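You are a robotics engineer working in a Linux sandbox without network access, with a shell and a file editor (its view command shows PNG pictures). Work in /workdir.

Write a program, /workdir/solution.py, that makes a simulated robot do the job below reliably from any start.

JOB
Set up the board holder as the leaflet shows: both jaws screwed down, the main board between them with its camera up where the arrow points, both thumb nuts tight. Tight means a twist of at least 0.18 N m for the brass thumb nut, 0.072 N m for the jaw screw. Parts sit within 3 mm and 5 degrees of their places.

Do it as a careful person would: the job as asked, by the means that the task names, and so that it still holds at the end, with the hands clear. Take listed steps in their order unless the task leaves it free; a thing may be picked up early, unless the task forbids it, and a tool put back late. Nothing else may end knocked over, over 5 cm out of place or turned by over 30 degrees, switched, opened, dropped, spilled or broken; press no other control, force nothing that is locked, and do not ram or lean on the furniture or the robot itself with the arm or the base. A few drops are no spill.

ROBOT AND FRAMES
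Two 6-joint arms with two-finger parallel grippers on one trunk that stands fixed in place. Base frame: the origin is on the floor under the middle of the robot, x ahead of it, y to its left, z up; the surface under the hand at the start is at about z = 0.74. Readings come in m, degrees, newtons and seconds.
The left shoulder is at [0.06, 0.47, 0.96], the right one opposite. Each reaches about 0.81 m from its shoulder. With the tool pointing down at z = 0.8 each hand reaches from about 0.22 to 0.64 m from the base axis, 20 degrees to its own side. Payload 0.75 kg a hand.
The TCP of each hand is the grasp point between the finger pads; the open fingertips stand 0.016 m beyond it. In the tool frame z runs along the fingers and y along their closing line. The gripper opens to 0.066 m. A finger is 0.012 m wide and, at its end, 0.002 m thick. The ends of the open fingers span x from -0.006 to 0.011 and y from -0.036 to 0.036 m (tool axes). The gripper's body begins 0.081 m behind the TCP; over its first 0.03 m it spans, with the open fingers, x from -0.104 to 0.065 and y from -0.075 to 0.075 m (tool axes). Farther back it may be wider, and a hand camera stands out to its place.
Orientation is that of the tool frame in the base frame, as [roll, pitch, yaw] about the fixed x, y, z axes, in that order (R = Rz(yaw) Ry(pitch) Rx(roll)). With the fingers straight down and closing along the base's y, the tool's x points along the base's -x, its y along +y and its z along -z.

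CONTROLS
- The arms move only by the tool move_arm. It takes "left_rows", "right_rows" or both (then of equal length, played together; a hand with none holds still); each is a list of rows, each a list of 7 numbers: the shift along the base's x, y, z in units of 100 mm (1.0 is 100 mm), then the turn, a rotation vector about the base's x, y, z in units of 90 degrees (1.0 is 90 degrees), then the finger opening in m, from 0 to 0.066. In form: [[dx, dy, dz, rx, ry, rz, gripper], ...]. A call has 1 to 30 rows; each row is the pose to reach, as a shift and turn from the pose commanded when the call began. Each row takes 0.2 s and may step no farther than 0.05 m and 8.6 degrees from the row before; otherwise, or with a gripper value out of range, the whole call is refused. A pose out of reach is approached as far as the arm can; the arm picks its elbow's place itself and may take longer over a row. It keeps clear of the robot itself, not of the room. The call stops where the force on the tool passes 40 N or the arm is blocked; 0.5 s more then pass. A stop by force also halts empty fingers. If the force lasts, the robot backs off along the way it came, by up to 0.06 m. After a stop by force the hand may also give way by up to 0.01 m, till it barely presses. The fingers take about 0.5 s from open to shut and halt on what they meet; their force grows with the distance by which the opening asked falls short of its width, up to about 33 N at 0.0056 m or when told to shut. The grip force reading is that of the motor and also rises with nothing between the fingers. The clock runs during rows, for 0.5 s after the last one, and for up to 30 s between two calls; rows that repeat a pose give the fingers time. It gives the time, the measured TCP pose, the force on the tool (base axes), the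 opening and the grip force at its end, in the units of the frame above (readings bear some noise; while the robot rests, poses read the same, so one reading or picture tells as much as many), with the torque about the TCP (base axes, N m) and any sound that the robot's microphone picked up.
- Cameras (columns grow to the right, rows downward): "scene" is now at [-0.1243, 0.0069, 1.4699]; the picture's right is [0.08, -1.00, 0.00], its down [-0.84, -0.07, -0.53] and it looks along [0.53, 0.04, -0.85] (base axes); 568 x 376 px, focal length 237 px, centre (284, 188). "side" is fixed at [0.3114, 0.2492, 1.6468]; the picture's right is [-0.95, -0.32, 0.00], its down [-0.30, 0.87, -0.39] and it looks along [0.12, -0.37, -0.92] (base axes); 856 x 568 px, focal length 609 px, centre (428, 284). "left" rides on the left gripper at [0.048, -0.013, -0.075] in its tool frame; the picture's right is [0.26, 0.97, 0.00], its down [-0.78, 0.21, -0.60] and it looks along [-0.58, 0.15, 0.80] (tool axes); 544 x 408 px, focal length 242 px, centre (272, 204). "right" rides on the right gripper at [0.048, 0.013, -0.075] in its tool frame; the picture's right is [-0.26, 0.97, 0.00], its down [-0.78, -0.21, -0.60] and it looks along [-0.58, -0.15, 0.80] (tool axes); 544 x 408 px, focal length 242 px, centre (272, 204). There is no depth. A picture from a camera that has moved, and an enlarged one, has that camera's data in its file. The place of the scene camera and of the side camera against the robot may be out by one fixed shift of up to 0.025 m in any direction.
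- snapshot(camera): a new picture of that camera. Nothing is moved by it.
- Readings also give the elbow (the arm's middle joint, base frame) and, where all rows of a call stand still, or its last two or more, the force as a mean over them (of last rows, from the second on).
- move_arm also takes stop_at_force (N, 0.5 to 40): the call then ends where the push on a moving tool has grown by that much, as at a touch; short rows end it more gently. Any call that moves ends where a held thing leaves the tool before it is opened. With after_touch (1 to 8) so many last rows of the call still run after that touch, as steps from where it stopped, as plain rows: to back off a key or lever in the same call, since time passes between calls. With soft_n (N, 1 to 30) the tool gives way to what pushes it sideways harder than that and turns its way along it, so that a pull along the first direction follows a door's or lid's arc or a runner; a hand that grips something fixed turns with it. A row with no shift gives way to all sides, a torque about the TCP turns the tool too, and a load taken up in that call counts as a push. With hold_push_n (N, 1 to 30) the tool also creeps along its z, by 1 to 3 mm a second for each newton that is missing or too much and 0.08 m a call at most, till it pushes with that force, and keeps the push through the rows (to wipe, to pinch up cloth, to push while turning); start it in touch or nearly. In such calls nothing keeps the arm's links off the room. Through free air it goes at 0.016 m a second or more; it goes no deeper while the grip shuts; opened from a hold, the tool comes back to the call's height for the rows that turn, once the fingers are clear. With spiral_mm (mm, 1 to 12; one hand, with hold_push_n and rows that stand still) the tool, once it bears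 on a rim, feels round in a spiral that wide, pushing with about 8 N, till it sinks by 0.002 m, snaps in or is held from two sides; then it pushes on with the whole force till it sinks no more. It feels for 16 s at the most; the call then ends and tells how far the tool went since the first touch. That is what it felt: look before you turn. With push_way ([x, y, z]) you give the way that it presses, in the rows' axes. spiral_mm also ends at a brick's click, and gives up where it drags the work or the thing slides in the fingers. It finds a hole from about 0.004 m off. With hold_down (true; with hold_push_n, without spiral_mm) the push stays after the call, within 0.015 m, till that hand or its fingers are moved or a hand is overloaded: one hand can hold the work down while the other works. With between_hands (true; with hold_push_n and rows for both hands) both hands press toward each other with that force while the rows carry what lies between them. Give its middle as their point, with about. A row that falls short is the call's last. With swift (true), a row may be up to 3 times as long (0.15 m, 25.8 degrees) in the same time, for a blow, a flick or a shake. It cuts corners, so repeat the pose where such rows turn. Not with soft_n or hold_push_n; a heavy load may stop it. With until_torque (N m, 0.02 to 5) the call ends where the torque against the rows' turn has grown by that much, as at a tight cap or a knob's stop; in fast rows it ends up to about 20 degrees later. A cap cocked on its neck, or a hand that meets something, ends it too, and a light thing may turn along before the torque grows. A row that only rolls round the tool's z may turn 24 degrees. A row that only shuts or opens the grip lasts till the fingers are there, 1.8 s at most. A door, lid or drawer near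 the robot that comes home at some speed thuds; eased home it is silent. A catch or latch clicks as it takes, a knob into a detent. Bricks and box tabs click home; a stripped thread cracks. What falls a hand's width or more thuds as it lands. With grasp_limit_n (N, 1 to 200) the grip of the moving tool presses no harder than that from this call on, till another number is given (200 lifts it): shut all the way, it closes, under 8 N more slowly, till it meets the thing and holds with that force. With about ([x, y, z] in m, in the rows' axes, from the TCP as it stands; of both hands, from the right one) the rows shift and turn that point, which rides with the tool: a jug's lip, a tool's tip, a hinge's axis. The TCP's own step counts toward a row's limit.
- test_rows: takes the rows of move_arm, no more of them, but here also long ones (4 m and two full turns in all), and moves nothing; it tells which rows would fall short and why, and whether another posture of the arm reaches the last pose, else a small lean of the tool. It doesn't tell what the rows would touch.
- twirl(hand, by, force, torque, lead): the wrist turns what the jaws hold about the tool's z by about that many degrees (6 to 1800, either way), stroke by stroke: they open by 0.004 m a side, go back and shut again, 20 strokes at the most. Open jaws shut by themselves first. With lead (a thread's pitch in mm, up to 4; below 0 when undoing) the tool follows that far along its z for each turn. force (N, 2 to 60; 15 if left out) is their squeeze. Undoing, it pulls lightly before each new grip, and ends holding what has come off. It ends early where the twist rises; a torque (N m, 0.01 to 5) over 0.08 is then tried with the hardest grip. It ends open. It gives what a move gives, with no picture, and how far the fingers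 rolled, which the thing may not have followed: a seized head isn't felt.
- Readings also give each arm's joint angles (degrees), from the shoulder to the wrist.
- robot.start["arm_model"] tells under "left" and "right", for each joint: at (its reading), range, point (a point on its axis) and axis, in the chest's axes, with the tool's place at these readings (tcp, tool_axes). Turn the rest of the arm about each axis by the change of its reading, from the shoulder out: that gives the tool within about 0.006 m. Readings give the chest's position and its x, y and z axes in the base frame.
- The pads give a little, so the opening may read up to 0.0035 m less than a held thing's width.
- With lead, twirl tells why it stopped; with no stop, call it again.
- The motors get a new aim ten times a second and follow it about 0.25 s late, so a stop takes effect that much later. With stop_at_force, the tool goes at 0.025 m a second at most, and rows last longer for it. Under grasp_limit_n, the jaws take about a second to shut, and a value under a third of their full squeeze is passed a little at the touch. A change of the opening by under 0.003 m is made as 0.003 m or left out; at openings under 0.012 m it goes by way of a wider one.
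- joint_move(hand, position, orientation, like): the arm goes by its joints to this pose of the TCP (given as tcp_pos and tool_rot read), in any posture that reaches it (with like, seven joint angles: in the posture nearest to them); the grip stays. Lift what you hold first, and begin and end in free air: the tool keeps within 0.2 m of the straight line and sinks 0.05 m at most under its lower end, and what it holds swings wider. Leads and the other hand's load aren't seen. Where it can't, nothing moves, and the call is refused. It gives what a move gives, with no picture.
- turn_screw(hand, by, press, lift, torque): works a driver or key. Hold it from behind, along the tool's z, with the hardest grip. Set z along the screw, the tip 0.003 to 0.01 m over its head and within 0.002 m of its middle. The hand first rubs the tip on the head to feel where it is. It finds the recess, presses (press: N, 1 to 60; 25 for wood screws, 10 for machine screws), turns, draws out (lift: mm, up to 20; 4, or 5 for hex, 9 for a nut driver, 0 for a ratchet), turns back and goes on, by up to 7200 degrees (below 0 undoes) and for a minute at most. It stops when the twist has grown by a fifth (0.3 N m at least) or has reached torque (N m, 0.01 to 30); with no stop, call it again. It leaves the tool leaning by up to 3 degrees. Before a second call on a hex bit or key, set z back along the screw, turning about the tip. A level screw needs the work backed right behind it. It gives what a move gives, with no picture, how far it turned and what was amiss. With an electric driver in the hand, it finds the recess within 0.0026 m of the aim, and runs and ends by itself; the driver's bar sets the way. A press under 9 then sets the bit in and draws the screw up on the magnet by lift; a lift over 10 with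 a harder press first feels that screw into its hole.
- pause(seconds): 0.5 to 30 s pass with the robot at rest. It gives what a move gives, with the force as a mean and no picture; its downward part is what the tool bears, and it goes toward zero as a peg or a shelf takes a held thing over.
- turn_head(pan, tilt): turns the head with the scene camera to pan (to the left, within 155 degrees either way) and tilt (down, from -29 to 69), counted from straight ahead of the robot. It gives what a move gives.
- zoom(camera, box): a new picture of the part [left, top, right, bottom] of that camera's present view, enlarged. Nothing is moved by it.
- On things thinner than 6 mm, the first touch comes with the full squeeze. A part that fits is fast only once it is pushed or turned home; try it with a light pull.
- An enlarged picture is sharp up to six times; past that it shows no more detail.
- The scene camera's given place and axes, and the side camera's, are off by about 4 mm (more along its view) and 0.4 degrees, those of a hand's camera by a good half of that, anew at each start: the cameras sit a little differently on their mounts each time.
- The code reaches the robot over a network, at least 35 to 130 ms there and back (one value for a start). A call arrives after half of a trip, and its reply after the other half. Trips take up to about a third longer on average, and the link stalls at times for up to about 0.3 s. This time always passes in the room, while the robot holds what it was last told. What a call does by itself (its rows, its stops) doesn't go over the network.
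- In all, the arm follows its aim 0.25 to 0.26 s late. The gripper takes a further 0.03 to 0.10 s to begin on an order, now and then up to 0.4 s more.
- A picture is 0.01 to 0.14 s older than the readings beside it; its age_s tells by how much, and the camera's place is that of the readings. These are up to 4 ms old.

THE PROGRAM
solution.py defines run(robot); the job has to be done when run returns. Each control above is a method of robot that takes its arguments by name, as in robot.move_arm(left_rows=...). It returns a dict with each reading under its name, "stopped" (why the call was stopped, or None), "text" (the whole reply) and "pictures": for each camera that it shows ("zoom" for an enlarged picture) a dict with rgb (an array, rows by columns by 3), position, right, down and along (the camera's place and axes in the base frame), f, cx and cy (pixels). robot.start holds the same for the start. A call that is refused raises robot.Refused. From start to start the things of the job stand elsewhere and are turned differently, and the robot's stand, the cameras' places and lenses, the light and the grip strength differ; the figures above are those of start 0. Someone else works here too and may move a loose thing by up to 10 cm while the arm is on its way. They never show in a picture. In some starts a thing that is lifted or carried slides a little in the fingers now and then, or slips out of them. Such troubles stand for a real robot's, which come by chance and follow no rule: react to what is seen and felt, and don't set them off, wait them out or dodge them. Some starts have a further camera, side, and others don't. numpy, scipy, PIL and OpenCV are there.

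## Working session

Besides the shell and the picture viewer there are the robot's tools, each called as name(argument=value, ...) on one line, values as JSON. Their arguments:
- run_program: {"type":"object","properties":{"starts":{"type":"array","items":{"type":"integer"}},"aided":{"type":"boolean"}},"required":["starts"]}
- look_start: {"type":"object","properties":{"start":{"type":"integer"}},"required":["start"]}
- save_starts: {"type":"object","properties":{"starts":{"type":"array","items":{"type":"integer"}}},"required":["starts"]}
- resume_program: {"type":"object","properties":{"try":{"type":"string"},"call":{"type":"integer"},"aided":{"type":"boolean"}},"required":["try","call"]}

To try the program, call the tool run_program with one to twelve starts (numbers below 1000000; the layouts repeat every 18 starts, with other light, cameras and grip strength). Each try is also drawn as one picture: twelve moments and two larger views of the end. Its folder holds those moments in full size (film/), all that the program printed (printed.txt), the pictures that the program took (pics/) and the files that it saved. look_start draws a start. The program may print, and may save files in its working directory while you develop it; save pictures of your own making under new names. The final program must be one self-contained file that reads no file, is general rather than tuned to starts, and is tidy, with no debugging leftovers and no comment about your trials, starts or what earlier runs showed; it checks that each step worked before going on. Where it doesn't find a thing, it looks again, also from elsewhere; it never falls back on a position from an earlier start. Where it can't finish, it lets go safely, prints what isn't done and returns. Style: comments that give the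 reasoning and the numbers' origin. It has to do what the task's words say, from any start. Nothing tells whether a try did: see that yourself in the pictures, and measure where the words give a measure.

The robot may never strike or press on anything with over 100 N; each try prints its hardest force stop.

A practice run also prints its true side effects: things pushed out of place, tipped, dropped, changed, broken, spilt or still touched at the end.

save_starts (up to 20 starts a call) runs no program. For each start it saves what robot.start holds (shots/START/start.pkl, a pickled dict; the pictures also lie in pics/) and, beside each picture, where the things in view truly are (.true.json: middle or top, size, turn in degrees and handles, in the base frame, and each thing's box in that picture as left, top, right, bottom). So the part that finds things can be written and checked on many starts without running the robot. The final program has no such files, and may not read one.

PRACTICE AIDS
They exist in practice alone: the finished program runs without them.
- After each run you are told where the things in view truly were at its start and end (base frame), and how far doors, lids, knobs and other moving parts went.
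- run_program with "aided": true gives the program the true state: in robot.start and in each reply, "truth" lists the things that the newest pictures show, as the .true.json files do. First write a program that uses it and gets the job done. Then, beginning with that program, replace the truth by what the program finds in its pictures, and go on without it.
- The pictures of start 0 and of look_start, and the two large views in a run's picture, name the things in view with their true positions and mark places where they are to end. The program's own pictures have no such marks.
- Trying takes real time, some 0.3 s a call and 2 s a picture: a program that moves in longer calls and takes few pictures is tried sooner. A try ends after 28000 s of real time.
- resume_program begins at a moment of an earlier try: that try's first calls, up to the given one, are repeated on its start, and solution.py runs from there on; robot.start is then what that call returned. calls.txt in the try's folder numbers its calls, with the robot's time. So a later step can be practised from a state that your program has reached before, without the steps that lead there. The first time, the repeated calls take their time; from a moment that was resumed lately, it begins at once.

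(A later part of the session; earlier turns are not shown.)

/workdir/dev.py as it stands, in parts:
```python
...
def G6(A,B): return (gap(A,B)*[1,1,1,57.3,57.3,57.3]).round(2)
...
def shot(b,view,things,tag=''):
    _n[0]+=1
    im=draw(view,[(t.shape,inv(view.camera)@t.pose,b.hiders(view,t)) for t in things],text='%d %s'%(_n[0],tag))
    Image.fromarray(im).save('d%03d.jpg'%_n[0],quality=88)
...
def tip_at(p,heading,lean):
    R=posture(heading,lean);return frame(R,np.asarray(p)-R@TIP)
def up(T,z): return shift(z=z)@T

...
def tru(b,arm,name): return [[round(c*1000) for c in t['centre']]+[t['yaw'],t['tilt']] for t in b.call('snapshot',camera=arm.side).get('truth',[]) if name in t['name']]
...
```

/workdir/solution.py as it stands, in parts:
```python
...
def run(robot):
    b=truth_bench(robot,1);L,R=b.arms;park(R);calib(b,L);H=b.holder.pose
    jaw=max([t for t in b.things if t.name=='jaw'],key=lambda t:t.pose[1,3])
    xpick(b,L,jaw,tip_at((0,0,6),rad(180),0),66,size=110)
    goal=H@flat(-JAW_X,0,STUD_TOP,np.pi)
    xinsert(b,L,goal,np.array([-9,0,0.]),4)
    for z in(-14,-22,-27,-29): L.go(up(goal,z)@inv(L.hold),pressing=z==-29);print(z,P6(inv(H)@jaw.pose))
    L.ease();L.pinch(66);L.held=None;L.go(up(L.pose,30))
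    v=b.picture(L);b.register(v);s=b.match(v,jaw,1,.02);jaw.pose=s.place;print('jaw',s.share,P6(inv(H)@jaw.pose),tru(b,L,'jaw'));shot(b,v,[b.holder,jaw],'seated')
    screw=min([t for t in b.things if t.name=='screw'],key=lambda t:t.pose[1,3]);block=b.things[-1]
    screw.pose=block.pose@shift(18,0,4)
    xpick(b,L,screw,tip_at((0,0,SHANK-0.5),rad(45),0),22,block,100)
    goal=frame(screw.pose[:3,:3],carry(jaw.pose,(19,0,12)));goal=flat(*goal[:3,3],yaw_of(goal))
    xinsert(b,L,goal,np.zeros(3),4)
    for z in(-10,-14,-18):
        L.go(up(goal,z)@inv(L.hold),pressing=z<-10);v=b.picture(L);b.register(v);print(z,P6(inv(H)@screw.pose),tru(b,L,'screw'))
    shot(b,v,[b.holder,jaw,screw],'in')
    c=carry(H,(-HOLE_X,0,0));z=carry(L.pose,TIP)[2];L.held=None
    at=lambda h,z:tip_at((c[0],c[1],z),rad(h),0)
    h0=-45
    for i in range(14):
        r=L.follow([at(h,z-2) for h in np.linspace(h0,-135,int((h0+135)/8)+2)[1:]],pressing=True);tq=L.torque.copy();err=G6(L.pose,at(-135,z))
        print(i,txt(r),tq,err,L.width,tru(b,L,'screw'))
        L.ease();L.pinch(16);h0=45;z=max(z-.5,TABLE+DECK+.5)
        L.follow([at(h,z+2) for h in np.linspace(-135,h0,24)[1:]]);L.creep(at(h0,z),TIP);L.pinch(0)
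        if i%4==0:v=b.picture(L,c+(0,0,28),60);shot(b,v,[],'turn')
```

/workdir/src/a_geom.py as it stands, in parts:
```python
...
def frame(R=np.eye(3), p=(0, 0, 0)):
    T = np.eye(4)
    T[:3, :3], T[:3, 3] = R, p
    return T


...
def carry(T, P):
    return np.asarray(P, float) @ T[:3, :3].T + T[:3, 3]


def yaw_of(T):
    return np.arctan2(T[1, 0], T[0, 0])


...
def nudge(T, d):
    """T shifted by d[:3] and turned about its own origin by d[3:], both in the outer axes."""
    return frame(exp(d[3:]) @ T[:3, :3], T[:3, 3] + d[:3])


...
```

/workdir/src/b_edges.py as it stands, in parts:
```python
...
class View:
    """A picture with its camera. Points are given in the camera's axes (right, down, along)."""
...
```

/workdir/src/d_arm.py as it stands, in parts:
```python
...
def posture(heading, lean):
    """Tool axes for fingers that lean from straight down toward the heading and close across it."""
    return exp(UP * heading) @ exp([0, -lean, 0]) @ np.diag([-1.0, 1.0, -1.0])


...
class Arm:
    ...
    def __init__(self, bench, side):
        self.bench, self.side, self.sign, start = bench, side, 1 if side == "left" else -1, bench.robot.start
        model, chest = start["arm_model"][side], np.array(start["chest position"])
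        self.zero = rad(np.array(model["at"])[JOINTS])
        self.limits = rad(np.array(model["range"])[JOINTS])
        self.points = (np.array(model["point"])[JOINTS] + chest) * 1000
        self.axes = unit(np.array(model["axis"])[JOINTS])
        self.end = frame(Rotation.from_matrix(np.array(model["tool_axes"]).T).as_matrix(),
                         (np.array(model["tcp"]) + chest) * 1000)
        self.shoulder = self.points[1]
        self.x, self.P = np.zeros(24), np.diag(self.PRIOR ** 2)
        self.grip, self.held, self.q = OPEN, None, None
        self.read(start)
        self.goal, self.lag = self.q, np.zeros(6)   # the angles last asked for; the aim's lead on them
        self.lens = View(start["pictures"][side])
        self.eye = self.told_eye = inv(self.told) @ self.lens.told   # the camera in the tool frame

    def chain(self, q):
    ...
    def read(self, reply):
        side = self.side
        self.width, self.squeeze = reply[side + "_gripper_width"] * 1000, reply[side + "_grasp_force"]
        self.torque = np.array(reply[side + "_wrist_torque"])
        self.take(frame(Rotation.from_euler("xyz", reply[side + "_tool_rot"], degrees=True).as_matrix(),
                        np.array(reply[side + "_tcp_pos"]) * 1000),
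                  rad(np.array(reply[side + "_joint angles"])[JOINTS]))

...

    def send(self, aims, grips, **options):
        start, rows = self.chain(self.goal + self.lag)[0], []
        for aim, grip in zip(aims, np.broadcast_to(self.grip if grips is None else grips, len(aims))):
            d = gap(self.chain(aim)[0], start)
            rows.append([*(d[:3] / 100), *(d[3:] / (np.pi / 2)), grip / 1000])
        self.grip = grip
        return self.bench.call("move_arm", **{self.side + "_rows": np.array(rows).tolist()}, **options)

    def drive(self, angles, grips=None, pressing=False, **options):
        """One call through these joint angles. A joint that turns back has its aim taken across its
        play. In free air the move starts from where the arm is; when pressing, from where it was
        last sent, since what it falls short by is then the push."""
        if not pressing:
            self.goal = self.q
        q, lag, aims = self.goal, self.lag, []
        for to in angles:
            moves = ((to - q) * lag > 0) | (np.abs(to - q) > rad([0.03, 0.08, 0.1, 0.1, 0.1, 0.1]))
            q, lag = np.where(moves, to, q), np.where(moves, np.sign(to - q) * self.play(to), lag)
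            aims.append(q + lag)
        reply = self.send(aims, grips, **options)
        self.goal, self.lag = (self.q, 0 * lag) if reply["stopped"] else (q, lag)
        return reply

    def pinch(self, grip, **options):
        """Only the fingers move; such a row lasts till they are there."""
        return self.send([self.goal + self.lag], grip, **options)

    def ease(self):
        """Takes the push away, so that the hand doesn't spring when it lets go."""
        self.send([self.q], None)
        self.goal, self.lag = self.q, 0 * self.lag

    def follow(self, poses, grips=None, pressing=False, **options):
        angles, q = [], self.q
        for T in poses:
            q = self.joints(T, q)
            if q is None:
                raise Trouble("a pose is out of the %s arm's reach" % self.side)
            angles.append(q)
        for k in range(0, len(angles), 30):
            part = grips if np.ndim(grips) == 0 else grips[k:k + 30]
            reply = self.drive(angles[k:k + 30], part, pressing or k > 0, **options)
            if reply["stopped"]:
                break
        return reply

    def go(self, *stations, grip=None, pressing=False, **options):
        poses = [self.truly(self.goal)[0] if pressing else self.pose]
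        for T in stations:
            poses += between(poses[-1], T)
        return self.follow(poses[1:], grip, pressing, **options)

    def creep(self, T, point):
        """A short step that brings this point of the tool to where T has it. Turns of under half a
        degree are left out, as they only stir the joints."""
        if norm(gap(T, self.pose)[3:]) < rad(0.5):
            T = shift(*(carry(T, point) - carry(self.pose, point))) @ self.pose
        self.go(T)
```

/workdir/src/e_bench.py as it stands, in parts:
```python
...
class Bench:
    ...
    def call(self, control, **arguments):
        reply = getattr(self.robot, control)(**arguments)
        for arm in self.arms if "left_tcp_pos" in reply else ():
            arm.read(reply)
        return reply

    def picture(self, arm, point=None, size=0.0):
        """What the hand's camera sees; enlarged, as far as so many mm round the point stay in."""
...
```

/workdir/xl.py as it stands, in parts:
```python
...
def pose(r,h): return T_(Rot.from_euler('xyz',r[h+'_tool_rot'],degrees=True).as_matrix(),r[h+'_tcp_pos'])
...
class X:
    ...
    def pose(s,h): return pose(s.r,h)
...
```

View /workdir/start0/pics/000_side.png

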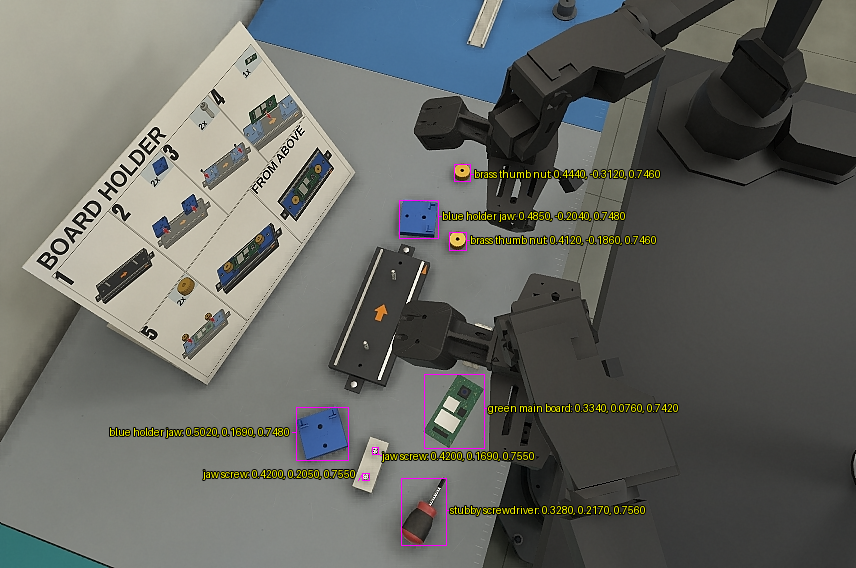

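```bash
cd /workdir; cat runs/017_start1/printed.txt | cut -c1-200 | tail -40; wc -l runs/017_start1/calls.txt; tail -12 runs/017_start1/calls.txt | cut -c1-160; ls runs/017_start1
```

```text
held 0.9152542372881356 [ 0.63 -0.03  1.27  0.34  0.   -0.46]
reg True [-0.38  0.61  1.6  -0.04  0.13  0.26]
try [1.75 0.07 0.5 ] [ 0.05  0.9  -5.36]
-14 [-69.   -0.9  27.6 179.8   0.2]
-22 [-69.   -0.8  16.6 179.4   0.4]
-27 [ -68.6    0.2   16.4 -179.8    0.1]
-29 [ -69.    -0.3   14.9 -179.8    0.1]
jaw 0.6358974358974359 [-68.9  -0.7  15.3 179.9   0.6] [[385, -8, 762, 90.0, 0], [445, -313, 748, 163.0, 0], [320, 155, 755, -90.0, 0], [320, 119, 755, -90.0, 0]]
block 0.8723404255319149 [ 0.26  0.34  1.01 -0.02  0.09 -0.01]
block 0.8676470588235294 [-0.1   0.2   0.05 -0.01  0.03  0.03]
at [-1.41 -0.48  0.3  -0.33 -0.13 -0.38]
grip 7.8 29.0
held 0.8571428571428571 [ 1.46 -0.26  0.28 -0.62 -3.3  -0.  ]
reg True [ 0.19  0.75  0.11 -0.06 -0.04  0.13]
try [-0.95 -0.3   0.8 ] [-2.31 -1.23 -7.69]
-10 [-89.2  -0.8  13.6  -0.3   0.7] [[320, 155, 755, -90.0, 0], [385, 10, 765, -96.0, 0], [243, 171, 756, -58.0, 0], [268, -785, 810, 137.0, 92]]
-14 [-89.4  -0.9  12.5  -0.2   0.7] [[320, 155, 755, -90.0, 0], [385, 10, 764, -96.0, 0], [243, 171, 756, -58.0, 0], [268, -785, 810, 137.0, 92]]
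-18 [-89.5  -1.   12.3   0.1   0.7] [[320, 155, 755, -90.0, 0], [385, 10, 764, -95.0, 0], [243, 171, 756, -58.0, 0], [268, -785, 810, 137.0, 92]]
Traceback (most recent call last):
  File "solution.py", line 23, in run
    r=L.follow([at(h,z-2) for h in np.linspace(h0,-135,int((h0+135)/8)+2)[1:]],pressing=True);tq=L.torque.copy();err=G6(L.pose,at(-135,z))
  File "/workdir/src/d_arm.py", line 169, in follow
    reply = self.drive(angles[k:k + 30], part, pressing or k > 0, **options)
  File "/workdir/src/d_arm.py", line 147, in drive
    reply = self.send(aims, grips, **options)
  File "/workdir/src/d_arm.py", line 134, in send
    return self.bench.call("move_arm", **{self.side + "_rows": np.array(rows).tolist()}, **options)
           ~~~~~~~~~~~~~~~^^^^^^^^^^^^^^^^^^^^^^^^^^^^^^^^^^^^^^^^^^^^^^^^^^^^^^^^^^^^^^^^^^^^^^^^^
  File "/workdir/src/e_bench.py", line 17, in call
    reply = getattr(self.robot, control)(**arguments)
Refused: row 1 steps farther than a row can; nothing moved
63 runs/017_start1/calls.txt
52 47.0 s move_arm
53 47.8 s move_arm
54 48.6 s move_arm
55 49.3 s move_arm
56 49.4 s snapshot
57 49.4 s snapshot
58 50.2 s move_arm
59 50.2 s snapshot
60 50.3 s snapshot
61 51.1 s move_arm
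62 51.1 s snapshot
63 51.2 s snapshot
calls.txt
d001.jpg
d002.jpg
d003.jpg
d004.jpg
d005.jpg
d006.jpg
d007.jpg
d008.jpg
film
film.png
pics
printed.txt
solution.py
```

```bash
cd /workdir; python - <<'E'
s=open('solution.py').read()
i=s.index("    c=carry(H,(-HOLE_X")
s=s[:i]+'''    c=carry(H,(-HOLE_X,0,0));z=carry(L.pose,TIP)[2];L.held=None
    at=lambda h,z:tip_at((c[0],c[1],z),rad(h),0)
    h0=deg(yaw_of(L.pose@frame(np.diag([-1.,1,-1]))));print('h0',h0,deg(L.q),deg(L.limits).T)
    me=lambda:[t for t in tru(b,L,'jaw screw') if abs(t[1]-10)<9]
    for i in range(15):
        tq=[];hs=np.linspace(h0,-150,4)
        for a,e in zip(hs,hs[1:]):
            r=L.follow([at(h,z-1.5) for h in np.linspace(a,e,int((a-e)/8)+2)[1:]],pressing=True);tq.append(round(L.torque[2],3))
        err=G6(L.pose,at(-150,z))
        print(i,r['stopped'],tq,err[[0,1,2,5]],L.width,me())
        L.ease();L.pinch(16);h0=30;z=max(z-.5,TABLE+DECK+.5)
        L.follow([at(h,z+2) for h in np.linspace(-150,h0,24)[1:]]);L.creep(at(h0,z),TIP);L.pinch(0)
        if i%4==0:v=b.picture(L,c+(0,0,28),60);shot(b,v,[],'turn')
    L.pinch(16);L.go(up(L.pose,40))
'''
open('solution.py','w').write(s)
E
```

```text
(no output)
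```

run_program(starts=[1], aided=true)

```text
start 1: the program crashed; ended at 60 s after 70 calls; force stops 0; side effects: none; picture: runs/018_start1/film.png
truly, at the start (base frame, m): blue holder jaw middle [0.384, 0.107, 0.748], turned 154.0 degrees; blue holder jaw middle [0.445, -0.313, 0.748], turned 163.0 degrees; green main board middle [0.235, -0.072, 0.753], turned -100.0 degrees; jaw screw middle [0.32, 0.155, 0.755], turned -90.0 degrees; jaw screw middle [0.32, 0.119, 0.755], turned -90.0 degrees; brass thumb nut middle [0.291, -0.212, 0.746], turned -53.0 degrees; brass thumb nut middle [0.311, -0.34, 0.746], turned -107.0 degrees; stubby screwdriver middle [0.243, 0.171, 0.756], turned -58.0 degrees; leaflet middle [0.604, -0.029, 0.873], turned -99.0 degrees
truly, at the end (base frame, m): blue holder jaw middle [0.385, -0.009, 0.762], turned 90.0 degrees; blue holder jaw middle [0.445, -0.313, 0.748], turned 163.0 degrees; green main board middle [0.235, -0.072, 0.753], turned -100.0 degrees; jaw screw middle [0.32, 0.155, 0.755], turned -90.0 degrees; jaw screw middle [0.385, 0.011, 0.763], turned 146.0 degrees; brass thumb nut middle [0.291, -0.212, 0.746], turned -53.0 degrees; brass thumb nut middle [0.311, -0.34, 0.746], turned -107.0 degrees; leaflet middle [0.604, -0.029, 0.873], turned -99.0 degrees; stubby screwdriver middle [0.243, 0.171, 0.756], turned -58.0 degrees; yellow screwdriver middle [0.268, -0.785, 0.81], turned 137.0 degrees
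 14.7 -179.9    0.3]
jaw 0.9870967741935484 [ -69.6    0.3   13.3 -179.6    0.1] [[385, -8, 762, 90.0, 0], [445, -313, 748, 163.0, 0], [320, 155, 755, -90.0, 0], [320, 119, 755, -90.0, 0]]
block 0.8732394366197183 [ 1.12  0.25  0.01 -0.02  0.1   0.06]
block 0.8686131386861314 [ 0.04 -1.15  0.91 -0.06  0.01 -0.1 ]
at [ 0.7  -1.04  0.52  0.15  0.04 -0.08]
grip 7.8 29.1
held 0.6896551724137931 [ 0.53  0.37  0.07  0.77 -0.52 -0.  ]
reg True [ 0.23  0.66 -0.06 -0.14 -0.02  0.01]
try [0.41 0.87 3.62] [-1.04 -1.24 -9.28]
-10 [-89.1  -0.4  13.8  -0.    0.1] [[320, 155, 755, -90.0, 0], [385, 10, 764, -114.0, 0], [243, 171, 756, -58.0, 0], [268, -785, 810, 137.0, 92]]
-14 [-89.2  -0.3  13.8   0.    0.2] [[320, 155, 755, -90.0, 0], [385, 10, 764, -113.0, 0], [243, 171, 756, -58.0, 0], [268, -785, 810, 137.0, 92]]
-18 [-89.1  -0.3  13.6   0.    0.2] [[320, 155, 755, -90.0, 0], [385, 10, 764, -112.0, 0], [243, 171, 756, -58.0, 0], [268, -785, 810, 137.0, 92]]
h0 -45.05017350827745 [53.79 56.98 49.7   1.16 75.37  9.96] [[-175. -104.    2. -175. -105. -175.]
 [ 175.   70.  178.  175.  126.  175.]]
0 None [np.float64(0.01), np.float64(0.0), np.float64(0.06)] [-0.83 -0.33  0.48  0.  ] 7.5 [[385, 11, 764, 146.0, 0]]
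Traceback (most recent call last):
  File "solution.py", line 30, in run
    L.follow([at(h,z+2) for h in np.linspace(-150,h0,24)[1:]]);L.creep(at(h0,z),TIP);L.pinch(0)
    ~~~~~~~~^^^^^^^^^^^^^^^^^^^^^^^^^^^^^^^^^^^^^^^^^^^^^^^^^^
  File "/workdir/src/d_arm.py", line 169, in follow
    reply = self.drive(angles[k:k + 30], part, pressing or k > 0, **options)
  File "/workdir/src/d_arm.py", line 147, in drive
    reply = self.send(aims, grips, **options)
  File "/workdir/src/d_arm.py", line 134, in send
    return self.bench.call("move_arm", **{self.side + "_rows": np.array(rows).tolist()}, **options)
           ~~~~~~~~~~~~~~~^^^^^^^^^^^^^^^^^^^^^^^^^^^^^^^^^^^^^^^^^^^^^^^^^^^^^^^^^^^^^^^^^^^^^^^^^
  File "/workdir/src/e_bench.py", line 17, in call
    reply = getattr(self.robot, control)(**arguments)
Refused: row 1 steps farther than a row can; nothing moved
```

```bash
cd /workdir; python - <<'E'
s=open('src/d_arm.py').read()
a=s.index("    def send(self");b=s.index("    def drive(self")
s=s[:a]+'''    def send(self, aims, grips, **options):
        """Sends the motors' aims as rows, filled in so that none steps too far."""
        aim, steps = self.goal + self.lag, []
        start = last = self.chain(aim)[0]
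        for to, grip in zip(aims, np.broadcast_to(self.grip if grips is None else grips, len(aims))):
            d = gap(self.chain(to)[0], last)
            n = int(max(norm(d[:3]) / 45, deg(norm(d[3:])) / 8)) + 1
            steps += [(self.chain(aim + (to - aim) * (k + 1) / n)[0], grip) for k in range(n)]
            aim, last = to, steps[-1][0]
        for k in range(0, len(steps), 30):
            rows = [[*(gap(T, start) / np.repeat([100, np.pi / 2], 3)), grip / 1000] for T, grip in steps[k:k + 30]]
            start, self.grip = steps[k:k + 30][-1]
            reply = self.bench.call("move_arm", **{self.side + "_rows": np.array(rows).tolist()}, **options)
            if reply["stopped"]:
                break
        return reply

'''+s[b:]
a=s.index("        for k in range(0, len(angles), 30):");b=s.index("    def go(self")
s=s[:a]+'''        return self.drive(angles, grips, pressing, **options)

'''+s[b:]
open('src/d_arm.py','w').write(s)
s=open('solution.py').read()
s=s.replace("round(L.torque[2],3)","float(L.torque[2])").replace("L.ease();L.pinch(16);h0=30","q0=L.q;L.ease();q1=L.q;L.pinch(16);print(deg(q1-q0),deg(L.q-q1)) if i<2 else 0;h0=30")
open('solution.py','w').write(s)
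E
```

```text
(no output)
```

run_program(starts=[1], aided=true)

```text
start 1: the program ran to its end; ended at 316 s after 217 calls; force stops 0; side effects: none; picture: runs/019_start1/film.png
truly, at the start (base frame, m): blue holder jaw middle [0.384, 0.107, 0.748], turned 154.0 degrees; blue holder jaw middle [0.445, -0.313, 0.748], turned 163.0 degrees; green main board middle [0.235, -0.072, 0.753], turned -100.0 degrees; jaw screw middle [0.32, 0.155, 0.755], turned -90.0 degrees; jaw screw middle [0.32, 0.119, 0.755], turned -90.0 degrees; brass thumb nut middle [0.291, -0.212, 0.746], turned -53.0 degrees; brass thumb nut middle [0.311, -0.34, 0.746], turned -107.0 degrees; stubby screwdriver middle [0.243, 0.171, 0.756], turned -58.0 degrees; leaflet middle [0.604, -0.029, 0.873], turned -99.0 degrees
truly, at the end (base frame, m): blue holder jaw middle [0.385, -0.009, 0.762], turned 90.0 degrees; blue holder jaw middle [0.445, -0.313, 0.748], turned 163.0 degrees; green main board middle [0.235, -0.072, 0.753], turned -100.0 degrees; jaw screw middle [0.32, 0.155, 0.755], turned -90.0 degrees; jaw screw middle [0.407, 0.057, 0.743], turned -149.0 degrees; brass thumb nut middle [0.291, -0.212, 0.746], turned -53.0 degrees; brass thumb nut middle [0.311, -0.34, 0.746], turned -107.0 degrees; leaflet middle [0.604, -0.029, 0.873], turned -99.0 degrees; stubby screwdriver middle [0.243, 0.171, 0.756], turned -58.0 degrees; yellow screwdriver middle [0.268, -0.785, 0.81], turned 137.0 degrees
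14]
try [-0.1  -0.41  0.65] [-0.21  0.81 -5.17]
-14 [ -68.6   -0.8   26.6 -179.8    0.1]
-22 [-68.7  -0.8  19.3 180.    0.1]
-27 [-68.4   0.2  16.4 180.    0.2]
-29 [ -68.3    0.3   16.4 -179.9    0.3]
jaw 0.993421052631579 [ -69.2    0.4   13.4 -180.     0.1] [[385, -8, 762, 90.0, 0], [445, -313, 748, 163.0, 0], [320, 155, 755, -90.0, 0], [320, 119, 755, -90.0, 0]]
block 0.8732394366197183 [ 0.87  0.32  0.18 -0.03  0.1   0.08]
block 0.8666666666666667 [-0.38  0.06  0.38 -0.02  0.01 -0.01]
at [-0.49  0.46  0.1  -0.29 -0.15 -0.19]
grip 7.8 29.3
held 0.9130434782608695 [-0.31 -0.8  -0.36 -1.97  0.59 -0.  ]
reg True [ 0.86 -0.31  1.21 -0.22 -0.11 -0.01]
try [-0.4  -0.61  1.4 ] [1.52 1.25 0.82]
reg True [-0.72  0.69 -2.7   0.18  0.04  0.04]
try [-3.57  0.19 -1.42] [-2.97  0.77 -1.5 ]
reg True [ 0.27  0.34 -0.36  0.05 -0.06  0.03]
try [-0.73  0.35 -1.07] [ 1.    1.34 -2.21]
-10 [-85.4   3.   23.2  -0.2   1. ] [[320, 155, 755, -90.0, 0], [386, 11, 777, -92.0, 24], [243, 171, 756, -58.0, 0], [268, -785, 810, 137.0, 92]]
-14 [-82.6   5.5  20.6  -0.2   1.9] [[320, 155, 755, -90.0, 0], [388, 9, 775, -97.0, 39], [243, 171, 756, -58.0, 0], [268, -785, 810, 137.0, 92]]
-18 [-88.5   2.2   8.5   0.1   0.2] [[320, 155, 755, -90.0, 0], [382, 16, 769, -124.0, 79], [243, 171, 756, -58.0, 0], [268, -785, 810, 137.0, 92]]
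h0 -45.086244104361406 [54.38 58.07 48.64 -1.07 76.03 11.16] [[-175. -104.    2. -175. -105. -175.]
 [ 175.   70.  178.  175.  126.  175.]]
0 None [0.05, 0.03, 0.02] [ 0.28 -2.52  4.8   0.13] 7.8 [[391, 11, 774, 132.0, 77]]
[-0.02  1.61 -3.48  1.05  3.38 -0.74] [-0.15 -0.   -0.    0.19  0.03 -0.19]
1 None [0.02, 0.03, 0.01] [ 1.39 -1.1   0.48  0.15] 0.0 []
[ 0.    2.48 -4.9   0.14  4.64 -0.03] [-0.    0.11 -0.34 -0.    0.43  0.1 ]
2 None [-0.01, 0.02, 0.01] [ 0.77 -1.12  0.41 -0.15] 0.0 []
3 None [-0.03, 0.07, 0.01] [1.5  1.83 0.49 0.64] 0.0 []
4 None [0.03, -0.01, 0.03] [1.49 1.72 0.51 0.54] 0.0 []
5 None [0.03, 0.02, 0.05] [1.79 0.51 0.31 0.85] 0.0 []
6 None [-0.03, 0.03, 0.02] [3.17 0.9  0.38 0.65] 0.0 []
7 None [0.02, 0.01, 0.05] [1.08 1.02 0.43 0.64] 0.0 []
8 None [0.03, 0.01, 0.02] [0.07 0.2  0.5  0.25] 0.0 []
9 None [0.01, 0.04, 0.05] [3.61 1.22 0.33 0.44] 0.0 []
10 None [0.08, 0.04, 0.06] [ 1.17 -1.31  2.    0.25] 0.0 []
11 None [0.01, -0.02, 0.03] [3.08 0.71 0.46 0.45] 0.0 []
12 None [0.01, 0.04, 0.05] [1.98 2.63 0.56 0.44] 0.0 []
13 None [0.02, 0.03, 0.02] [ 1.66 -0.19  0.47  0.34] 0.0 []
14 None [0.03, -0.03, 0.02] [ 0.76 -1.    0.36  0.14] 0.0 []
```

```bash
cd /workdir; python - <<'E'
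import pickle
for k in range(0,18,3):
    s=pickle.load(open(f'shots/{k}/start.pkl','rb'));print(k,s['left_tool_rot'],s['right_tool_rot'],s['left_tcp_pos'],s['right_tcp_pos'])
s=open('src/d_arm.py').read()
a=s.index("    def send(self");b=s.index("    def drive(self")
s=s[:a]+'''    def send(self, aims, grips, **options):
        """Sends the motors' aims as rows, filled in so that none steps too far. Rows count from
        the commanded pose, which the hand sags from; that sag is kept, turning with the waist."""
        aim, steps = self.goal + self.lag, []
        start = last = frame(self.commanded, self.chain(aim)[0][:3, 3])
        sag, waist = log(self.commanded @ self.chain(aim)[0][:3, :3].T), aim[0]

        def command(q):
            return nudge(self.chain(q)[0], np.r_[0, 0, 0, exp(self.axes[0] * (q[0] - waist)) @ sag])

        for to, grip in zip(aims, np.broadcast_to(self.grip if grips is None else grips, len(aims))):
            d = gap(command(to), last)
            n = int(max(norm(d[:3]) / 45, deg(norm(d[3:])) / 8)) + 1
            steps += [(command(aim + (to - aim) * (k + 1) / n), grip) for k in range(n)]
            aim, last = to, steps[-1][0]
        for k in range(0, len(steps), 30):
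            rows = [[*(gap(T, start) / np.repeat([100, np.pi / 2], 3)), grip / 1000] for T, grip in steps[k:k + 30]]
            start, self.grip = steps[k:k + 30][-1]
            reply = self.bench.call("move_arm", **{self.side + "_rows": np.array(rows).tolist()}, **options)
            self.commanded = (command(self.q) if reply["stopped"] else start)[:3, :3]
            if reply["stopped"]:
                break
        return reply

'''+s[b:]
s=s.replace("        self.lens = View(","        self.commanded = posture(yaw_of(self.told) + np.pi, 0)   # the hands begin straight down\n        self.lens = View(")
open('src/d_arm.py','w').write(s)
s=open('solution.py').read()
s=s.replace("err[[0,1,2,5]]","err").replace("    shot(b,v,[b.holder,jaw,screw],'in')","    shot(b,v,[b.holder,jaw,screw],'in')\n    if carry(L.pose,TIP)[2]>774: return")
open('solution.py','w').write(s)
E
```

```text
0 [179.3, -0.5, 179.8] [-179.3, -0.5, -179.8] [0.2698, 0.1032, 1.0663] [0.3307, -0.1223, 1.0119]
3 [179.5, -0.7, 179.9] [-179.2, -0.4, -179.7] [0.3906, 0.2187, 1.0179] [0.2846, -0.0467, 1.0512]
6 [179.8, -0.8, 179.9] [-179.2, -0.6, -179.7] [0.4174, 0.3488, 1.031] [0.3449, -0.0689, 0.9631]
9 [179.3, -0.5, 179.8] [-179.4, -0.5, -179.8] [0.3213, 0.1466, 1.065] [0.3146, -0.1606, 1.0457]
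12 [179.2, -0.5, 179.8] [-179.5, -0.8, -179.8] [0.3445, 0.0748, 1.0365] [0.4191, -0.2882, 1.0294]
15 [179.1, -0.5, 179.8] [-179.5, -0.6, 180.0] [0.2781, 0.0775, 1.0661] [0.342, -0.2398, 1.0507]
```

run_program(starts=[1,19], aided=true)

```text
start 1: the program ran to its end; ended at 325 s after 238 calls; force stops 6, the hardest at 60 N; side effects: none; picture: runs/020_start1/film.png
truly, at the start (base frame, m): blue holder jaw middle [0.384, 0.107, 0.748], turned 154.0 degrees; blue holder jaw middle [0.445, -0.313, 0.748], turned 163.0 degrees; green main board middle [0.235, -0.072, 0.753], turned -100.0 degrees; jaw screw middle [0.32, 0.155, 0.755], turned -90.0 degrees; jaw screw middle [0.32, 0.119, 0.755], turned -90.0 degrees; brass thumb nut middle [0.291, -0.212, 0.746], turned -53.0 degrees; brass thumb nut middle [0.311, -0.34, 0.746], turned -107.0 degrees; stubby screwdriver middle [0.243, 0.171, 0.756], turned -58.0 degrees; leaflet middle [0.604, -0.029, 0.873], turned -99.0 degrees
truly, at the end (base frame, m): blue holder jaw middle [0.385, -0.009, 0.762], turned 90.0 degrees; blue holder jaw middle [0.445, -0.313, 0.748], turned 163.0 degrees; green main board middle [0.235, -0.072, 0.753], turned -100.0 degrees; jaw screw middle [0.32, 0.155, 0.755], turned -90.0 degrees; jaw screw middle [0.358, 0.041, 0.743], turned -32.0 degrees; brass thumb nut middle [0.291, -0.212, 0.746], turned -53.0 degrees; brass thumb nut middle [0.311, -0.34, 0.746], turned -107.0 degrees; stubby screwdriver middle [0.243, 0.171, 0.756], turned -58.0 degrees; leaflet middle [0.604, -0.029, 0.873], turned -99.0 degrees; yellow screwdriver middle [0.268, -0.785, 0.81], turned 137.0 degrees

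try [-1.75 -0.52  0.23] [1.31 1.78 0.1 ]
reg True [ 0.04  0.    0.08 -0.1  -0.01  0.  ]
try [-0.9  -0.09  0.32] [1.53 2.27 0.18]
reg True [-0.01  0.47  0.05 -0.06 -0.02 -0.03]
try [-1.29 -1.39  0.43] [ 0.34  0.01 -0.24]
reg True [-0.38 -0.06 -0.96  0.02  0.01 -0.02]
try [-0.87 -1.34 -0.82] [ 1.73  0.85 -1.95]
reg True [-0.18  0.53 -0.58  0.01  0.01 -0.01]
try [ 0.24 -1.89 -0.75] [ 2.16  0.41 -3.46]
-10 [-90.3  -1.   13.4   0.2   1. ] [[320, 155, 755, -90.0, 0], [378, 19, 769, -106.0, 67], [243, 171, 756, -58.0, 0], [268, -785, 810, 137.0, 92]]
-14 [-90.1  -0.1  11.7   0.4   0.6] [[320, 155, 755, -90.0, 0], [379, 20, 769, -116.0, 75], [243, 171, 756, -58.0, 0], [268, -785, 810, 137.0, 92]]
-18 [-89.9  -0.   11.6   0.4   0.4] [[320, 155, 755, -90.0, 0], [379, 19, 769, -117.0, 76], [243, 171, 756, -58.0, 0], [268, -785, 810, 137.0, 92]]
h0 -44.97197819182499 [53.56 54.02 55.85  1.37 69.7   9.62] [[-175. -104.    2. -175. -105. -175.]
 [ 175.   70.  178.  175.  126.  175.]]
0 None [-0.02, 0.06, 0.09] [-0.53 -0.76 -0.67  0.8   0.38  0.04] 7.8 [[394, 16, 769, 129.0, 83]]
[ 0.01 -0.09 -0.12 -0.04  0.81  0.02] [-0.    0.03 -0.08 -0.    0.05 -0.  ]
1 None [0.04, 0.0, -0.04] [-1.25 -1.04 -2.65  0.52  0.45  0.14] 0.0 [[374, 16, 769, -152.0, 78]]
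[ 0.02  0.06 -1.17  0.2   1.23 -0.04] [ 0.   -0.08  0.15  0.01 -0.17  0.  ]
2 None [0.02, 0.04, 0.06] [-0.75 -0.63 -2.14  0.31  0.43  0.03] 0.0 [[368, 11, 769, -45.0, 82]]
3 None [0.01, -0.01, -0.04] [ 0.27 -0.52 -1.24  0.13  0.54 -0.07] 0.0 [[368, 12, 769, -45.0, 81]]
4 None [-0.01, -0.03, 0.0] [-0.94 -0.52 -0.85  0.34  0.57  0.23] 0.0 [[368, 12, 769, -43.0, 81]]
5 None [0.0, -0.03, -0.03] [-2.14 -0.34 -1.47  0.52  0.66 -0.37] 0.0 [[368, 12, 769, -43.0, 81]]
6 None [0.02, 0.03, -0.01] [-0.13  0.39 -0.96  0.29  0.65  0.23] 0.0 [[369, 13, 769, -41.0, 81]]
7 None [0.02, 0.0, -0.02] [ 0.87 -1.44 -0.54  0.26  0.51 -0.06] 0.0 [[369, 13, 769, -42.0, 80]]
8 None [0.02, -0.03, -0.02] [-1.75 -0.84 -0.04  0.44  0.4   0.03] 0.0 [[368, 9, 769, -48.0, 82]]
9 None [0.02, 0.01, -0.01] [ 0.46 -1.95  0.1   0.36  0.34 -0.06] 0.0 [[363, 15, 769, -34.0, 80]]
10 None [0.04, -0.03, 0.0] [-3.16 -3.44  0.3  -0.02  0.58 -0.27] 0.0 [[364, 15, 769, -32.0, 80]]
11 None [-0.01, 0.03, -0.01] [16.23 10.87  0.15  0.33 -0.36  1.93] 0.0 []
12 None [0.03, -0.05, -0.03] [18.16 14.48 -5.6   0.83 -0.03  2.53] 0.0 []
13 None [-0.06, 0.07, -0.05] [16.73 15.08 -3.66 -4.3  -4.65  2.07] 0.0 []
14 None [0.09, -0.11, -0.02] [15.47 13.46 -3.12 -0.61  0.78  1.72] 0.0 []

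start 19: the program ran to its end; ended at 308 s after 203 calls; force stops 0; side effects: none; picture: runs/020_start19/film.png
truly, at the start (base frame, m): blue holder jaw middle [0.384, 0.107, 0.748], turned 154.0 degrees; blue holder jaw middle [0.445, -0.313, 0.748], turned 163.0 degrees; green main board middle [0.235, -0.072, 0.753], turned -100.0 degrees; jaw screw middle [0.32, 0.155, 0.755], turned -90.0 degrees; jaw screw middle [0.32, 0.119, 0.755], turned -90.0 degrees; brass thumb nut middle [0.291, -0.212, 0.746], turned -53.0 degrees; brass thumb nut middle [0.311, -0.34, 0.746], turned -107.0 degrees; stubby screwdriver middle [0.243, 0.171, 0.756], turned -58.0 degrees; leaflet middle [0.604, -0.029, 0.873], turned -99.0 degrees
truly, at the end (base frame, m): blue holder jaw middle [0.385, -0.008, 0.762], turned 90.0 degrees; blue holder jaw middle [0.445, -0.313, 0.748], turned 163.0 degrees; green main board middle [0.235, -0.072, 0.753], turned -100.0 degrees; jaw screw middle [0.32, 0.155, 0.755], turned -90.0 degrees; jaw screw middle [0.385, 0.011, 0.759], turned -82.0 degrees; brass thumb nut middle [0.291, -0.212, 0.746], turned -53.0 degrees; brass thumb nut middle [0.311, -0.34, 0.746], turned -107.0 degrees; leaflet middle [0.604, -0.029, 0.873], turned -99.0 degrees; stubby screwdriver middle [0.243, 0.171, 0.756], turned -58.0 degrees; yellow screwdriver middle [0.268, -0.785, 0.81], turned 137.0 degrees
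, [445, -313, 748, 163.0, 0], [320, 155, 755, -90.0, 0], [320, 119, 755, -90.0, 0]]
block 0.8827586206896552 [ 2.13  0.22  1.37 -0.02  0.02  0.06]
block 0.8897058823529411 [-0.02  0.09 -0.06 -0.   -0.06  0.02]
at [-0.93  0.18  1.11 -0.23  0.05 -0.28]
grip 7.6 33.0
held 0.7368421052631579 [ 0.92  0.09  0.27  0.65 -2.28  0.  ]
reg True [-0.32  0.22 -0.39 -0.13  0.09 -0.06]
try [ 0.98 -0.59 -0.51] [ 0.8  -0.45 -7.08]
-10 [-87.4  -1.3  15.2   0.1   0.3] [[320, 155, 755, -90.0, 0], [384, 10, 767, -90.0, 2], [243, 171, 756, -58.0, 0]]
-14 [-88.4  -0.3  12.5   0.2   0.4] [[320, 155, 755, -90.0, 0], [385, 10, 764, -90.0, 0], [243, 171, 756, -58.0, 0]]
-18 [-88.3  -0.2  12.4   0.1   0.3] [[320, 155, 755, -90.0, 0], [385, 10, 764, -90.0, 0], [243, 171, 756, -58.0, 0]]
h0 -45.16112466029909 [53.02 57.68 48.5   3.36 76.94  8.42] [[-175. -104.    2. -175. -105. -175.]
 [ 175.   70.  178.  175.  126.  175.]]
0 None [0.03, -0.04, 0.02] [ 0.67 -1.38  0.54  0.34  0.48  0.55] 7.6 [[385, 10, 764, 166.0, 0]]
[-0.01  0.58 -1.17  0.06  1.2  -0.12] [-0.07 -0.04  0.03  0.31 -0.06 -0.26]
1 None [0.06, -0.06, -0.04] [-1.22 -2.27 -4.08 -0.25  0.34 -0.06] 7.8 [[385, 11, 763, -13.0, 0]]
[-0.09 -0.09  0.16  0.22 -0.16 -0.16] [-0.    0.07 -0.16  0.21  0.1  -0.07]
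2 None [0.03, -0.03, 0.05] [ 0.27 -1.58  0.17 -0.33  0.07  0.35] 7.8 [[385, 11, 763, 169.0, 0]]
3 None [0.03, 0.06, -0.03] [-0.42 -1.68 -3.16 -0.15  0.17 -0.16] 7.8 [[385, 11, 762, -10.0, 0]]
4 None [-0.01, 0.0, -0.03] [-0.22 -1.67 -2.28  0.02  0.27  0.15] 7.8 [[385, 10, 762, 170.0, 0]]
5 None [0.03, 0.0, -0.02] [-1.31 -2.05 -2.1  -0.27  0.56  0.04] 7.8 [[385, 11, 762, -10.0, 0]]
6 None [-0.01, 0.04, -0.01] [-0.92 -2.16  1.32 -0.44  0.45 -0.05] 7.6 [[385, 11, 761, 179.0, 0]]
7 None [0.02, 0.02, -0.03] [-0.91 -1.96 -1.22 -0.04  0.57 -0.15] 7.8 [[385, 10, 761, 1.0, 0]]
8 None [0.04, -0.07, -0.01] [ 0.19 -1.57 -0.58 -0.12  0.3   0.15] 7.8 [[385, 11, 760, -178.0, 0]]
9 None [0.04, 0.0, -0.02] [-0.73 -2.08 -0.13 -0.42  0.02  0.14] 7.8 [[385, 11, 760, 3.0, 0]]
10 None [0.03, -0.01, 0.01] [-0.92 -2.27 -0.19 -0.04  0.36  0.15] 7.8 [[385, 11, 760, -175.0, 0]]
11 None [0.02, 0.01, -0.04] [-2.24 -2.98 -0.26 -0.24  0.12  0.04] 7.8 [[385, 11, 759, 5.0, 0]]
12 None [-0.01, 0.07, 0.02] [ 2.1  -0.26 -0.02 -0.16 -0.04  0.84] 7.8 [[385, 10, 759, -79.0, 0]]
13 None [0.11, 0.09, 0.03] [ 2.73 -0.13 -0.15 -0.28  0.35  1.15] 7.6 [[385, 11, 759, -81.0, 0]]
14 None [0.08, 0.12, 0.09] [ 3.73  0.47 -0.18  0.03  0.42  1.05] 7.6 [[385, 11, 759, -82.0, 0]]
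```

```bash
cd /workdir; tail -14 runs/020_start19/calls.txt; cp solution.py /tmp/probe_screw.py; cat > solution.py <<'E'
import numpy as np
np.set_printoptions(precision=3,suppress=True,linewidth=200)
def run(robot):
    s=robot.start;print(s['left_gripper_width'],s['left_grasp_force'],s['left_tcp_pos'],s['left_joint angles'])
    def series(step,n,g,tag):
        q0=robot.pause(seconds=.5)['left_joint angles'][6];T=[];Q=[]
        for k in range(n):
            r=robot.move_arm(left_rows=[[0,0,0,0,0,step/90,g]]);T.append(r['left_wrist_torque'][2]);Q.append(r['left_joint angles'][6]-q0+step*(k+1))
        T=np.array(T);print(tag,'torque',T[4:].mean().round(3),T[4:].std().round(3),'lag',np.array(Q)[[0,1,2,3,5,8,12,18,n-1]],r['left_grasp_force'])
    series(-1,30,0,'tighten')
    for t in (1,5,10):
        print('pause',t,[robot.pause(seconds=t)['left_wrist_torque'][2] for k in range(5)])
    print('rows',[robot.move_arm(left_rows=[[0,0,0,0,0,0,0]]*20)['left_wrist_torque'][2] for k in range(5)])
    robot.move_arm(left_rows=[[0,0,0,0,0,0,.02]])
    series(-1,30,.02,'free -');series(1,30,.02,'free +')
    robot.move_arm(left_rows=[[0,0,0,0,0,0,0]])
    r=robot.move_arm(left_rows=[[0,0,0,0,0,-(k+1)/90,0] for k in range(20)],until_torque=0.06);print(r['text'][-300:])
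    r=robot.twirl(hand='left',by=30,force=60,torque=0.12);print(r['text'][-400:])
E
```

```text
190 286.4 s move_arm
191 287.2 s move_arm
192 288.2 s move_arm
193 290.6 s move_arm
194 292.9 s move_arm
195 295.1 s move_arm
196 295.2 s snapshot
197 296.0 s move_arm
198 297.4 s move_arm
199 303.1 s move_arm
200 303.9 s move_arm
201 304.9 s move_arm
202 306.6 s move_arm
203 307.6 s move_arm
```

resume_program(try="020_start19", call=201, aided=true)

```text
start 19: the program ran to its end; ended at 519 s after 117 calls; force stops 0; side effects: bh screw1 is still touched; picture: runs/021_start19/film.png
truly, at the start (base frame, m): blue holder jaw middle [0.384, 0.107, 0.748], turned 154.0 degrees; blue holder jaw middle [0.445, -0.313, 0.748], turned 163.0 degrees; green main board middle [0.235, -0.072, 0.753], turned -100.0 degrees; jaw screw middle [0.32, 0.155, 0.755], turned -90.0 degrees; jaw screw middle [0.32, 0.119, 0.755], turned -90.0 degrees; brass thumb nut middle [0.291, -0.212, 0.746], turned -53.0 degrees; brass thumb nut middle [0.311, -0.34, 0.746], turned -107.0 degrees; stubby screwdriver middle [0.243, 0.171, 0.756], turned -58.0 degrees; leaflet middle [0.604, -0.029, 0.873], turned -99.0 degrees
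truly, at the end (base frame, m): blue holder jaw middle [0.385, -0.008, 0.762], turned 90.0 degrees; blue holder jaw middle [0.445, -0.313, 0.748], turned 163.0 degrees; green main board middle [0.235, -0.072, 0.753], turned -100.0 degrees; jaw screw middle [0.32, 0.155, 0.755], turned -90.0 degrees; jaw screw middle [0.385, 0.01, 0.759], turned -85.0 degrees; brass thumb nut middle [0.291, -0.212, 0.746], turned -53.0 degrees; brass thumb nut middle [0.311, -0.34, 0.746], turned -107.0 degrees; leaflet middle [0.604, -0.029, 0.873], turned -99.0 degrees; stubby screwdriver middle [0.243, 0.171, 0.756], turned -58.0 degrees; yellow screwdriver middle [0.268, -0.785, 0.81], turned 137.0 degrees
0.0074 33.1 [0.39, 0.0165, 0.7834] [53.7, 56.5, 0.0, 51.6, 0.8, 74.0, 85.2]
tighten torque 0.097 0.028 lag [ -1.2  -3.3  -5.2  -7.4 -11.1 -17.2 -25.3 -37.5 -59. ] 33.0
pause 1 [0.03, 0.0, 0.03, -0.02, 0.01]
pause 5 [0.03, 0.0, 0.02, -0.02, 0.06]
pause 10 [0.06, 0.01, 0.03, -0.02, 0.01]
rows [0.05, 0.0, 0.02, 0.03, 0.02]
free - torque 0.032 0.027 lag [ -2.   -3.6  -5.6  -7.7 -11.7 -17.7 -25.5 -37.4 -59.6] 0.1
free + torque -0.065 0.037 lag [ 1.3  3.2  5.3  7.4 11.9 17.2 25.7 37.2 59.2] 0.1
 allow a turn about the tool's z of: [220.0, -120.0]
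chest position: [-0.0002, -0.0001, 0.9601]
chest axes: [[1.0, 0.0, 0.0], [0.0, 1.0, 0.0], [0.0, 0.0, 1.0]]
head pan, tilt: [-23.1, 65.3]
stopped in row 12 (left hand): the torque grew by the amount asked; the commanded pose is now the measured one
, 0.01]
right_wrist_torque: [0.0, -0.01, 0.0]
right_gripper_width: 0.066
right_grasp_force: 0.1
right_joint angles: [16.2, -19.8, 0.0, 125.1, -0.1, 73.9, 16.3]
right_elbow: [0.0159, -0.4831, 1.2621]
chest position: [-0.0002, -0.0001, 0.9601]
chest axes: [[1.0, 0.0, 0.0], [0.0, 1.0, 0.0], [0.0, 0.0, 1.0]]
head pan, tilt: [-23.1, 65.3]
fingers rolled: 8.0
strokes: 1
stopped: the grip shut on nothing
```

```bash
cd /workdir; cat > solution.py <<'E'
import numpy as np
def run(robot):
    def yaw(): return [t['yaw'] for t in robot.snapshot(camera='left').get('truth',[]) if 'jaw screw' in t['name'] and abs(t['centre'][1]-.01)<.01]
    def roll(a,step,g,**k):
        n=int(abs(a)/step);return robot.move_arm(left_rows=[[0,0,0,0,0,a/90*(i+1)/n,g] for i in range(n)],**k)
    def grip(g): robot.move_arm(left_rows=[[0,0,0,0,0,0,g]])
    for g in(.02,0):
      for step in(2,8):
        out=[]
        for tq in (.04,.06,.08,.1,.13,.17,.22):
            grip(g);q0=robot.pause(seconds=.5)['left_joint angles'][6]
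            r=roll(-40,step,g,until_torque=tq);d=q0-r['left_joint angles'][6]
            out.append((tq,round(d),r['left_wrist_torque'][2],bool(r['stopped'])))
            grip(.02);roll(d,8,.02) if abs(d)>8 else roll(d,abs(d)*.9,.02) if abs(d)>.5 else 0
            if not r['stopped'] and g: break
        print(g,step,out,yaw())
E
```

```text
(no output)
```

resume_program(try="020_start19", call=201, aided=true)

```text
start 19: the program ran to its end; ended at 426 s after 84 calls; force stops 0; side effects: bh jaw0 is still touched; picture: runs/022_start19/film.png
truly, at the start (base frame, m): blue holder jaw middle [0.384, 0.107, 0.748], turned 154.0 degrees; blue holder jaw middle [0.445, -0.313, 0.748], turned 163.0 degrees; green main board middle [0.235, -0.072, 0.753], turned -100.0 degrees; jaw screw middle [0.32, 0.155, 0.755], turned -90.0 degrees; jaw screw middle [0.32, 0.119, 0.755], turned -90.0 degrees; brass thumb nut middle [0.291, -0.212, 0.746], turned -53.0 degrees; brass thumb nut middle [0.311, -0.34, 0.746], turned -107.0 degrees; stubby screwdriver middle [0.243, 0.171, 0.756], turned -58.0 degrees; leaflet middle [0.604, -0.029, 0.873], turned -99.0 degrees
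truly, at the end (base frame, m): blue holder jaw middle [0.385, -0.008, 0.762], turned 90.0 degrees; blue holder jaw middle [0.445, -0.313, 0.748], turned 163.0 degrees; green main board middle [0.235, -0.072, 0.753], turned -100.0 degrees; jaw screw middle [0.32, 0.155, 0.755], turned -90.0 degrees; jaw screw middle [0.385, 0.011, 0.759], turned -83.0 degrees; brass thumb nut middle [0.291, -0.212, 0.746], turned -53.0 degrees; brass thumb nut middle [0.311, -0.34, 0.746], turned -107.0 degrees; leaflet middle [0.604, -0.029, 0.873], turned -99.0 degrees; stubby screwdriver middle [0.243, 0.171, 0.756], turned -58.0 degrees; yellow screwdriver middle [0.268, -0.785, 0.81], turned 137.0 degrees
0.02 2 [(0.04, 39, 0.03, False)] [-82.0]
0.02 8 [(0.04, 39, 0.02, False)] [-82.0]
0 2 [(0.04, 3, -0.03, True), (0.06, 4, -0.03, True), (0.08, 5, -0.06, True), (0.1, 8, -0.03, True), (0.13, 38, 0.1, False), (0.17, 39, 0.07, False), (0.22, 38, 0.07, False)] [-84.0]
0 8 [(0.04, 3, -0.1, True), (0.06, 5, -0.01, True), (0.08, 11, -0.05, True), (0.1, 7, -0.06, True), (0.13, 32, 0.04, True), (0.17, 39, -0.01, False), (0.22, 39, -0.01, False)] [-83.0]
```

```bash
cd /workdir; cat > solution.py <<'E'
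import numpy as np
def run(robot):
    def yaw(): return [t['yaw'] for t in robot.snapshot(camera='left').get('truth',[]) if 'jaw screw' in t['name'] and abs(t['centre'][1]-.01)<.01]
    def roll(a,step,g,**k):
        n=max(1,int(abs(a)/step));return robot.move_arm(left_rows=[[0,0,0,0,0,a/90*(i+1)/n,g] for i in range(n)],**k)
    def grip(g): robot.move_arm(left_rows=[[0,0,0,0,0,0,g]])
    robot.move_arm(left_rows=[[0,0,.015,0,0,0,0]])
    print('loosen',[(tq,bool(roll(10,1,0,until_torque=tq)['stopped']),yaw()) for tq in (.03,.05,.07,.09,.11,.13)])
    roll(50,8,0);print(yaw())
    for tq in(.02,.02,.03,.04,.05,.06,.07,.08,.09,.1,.11,.12,.13,.14):
        for k in range(4):
            r=roll(-30,1,0,until_torque=tq)
            if r['stopped'] or tq>.08: break
        print(tq,bool(r['stopped']),yaw(),r['left_tcp_pos'],r['left_joint angles'][6],r['left_gripper_width'])
E
```

```text
(no output)
```

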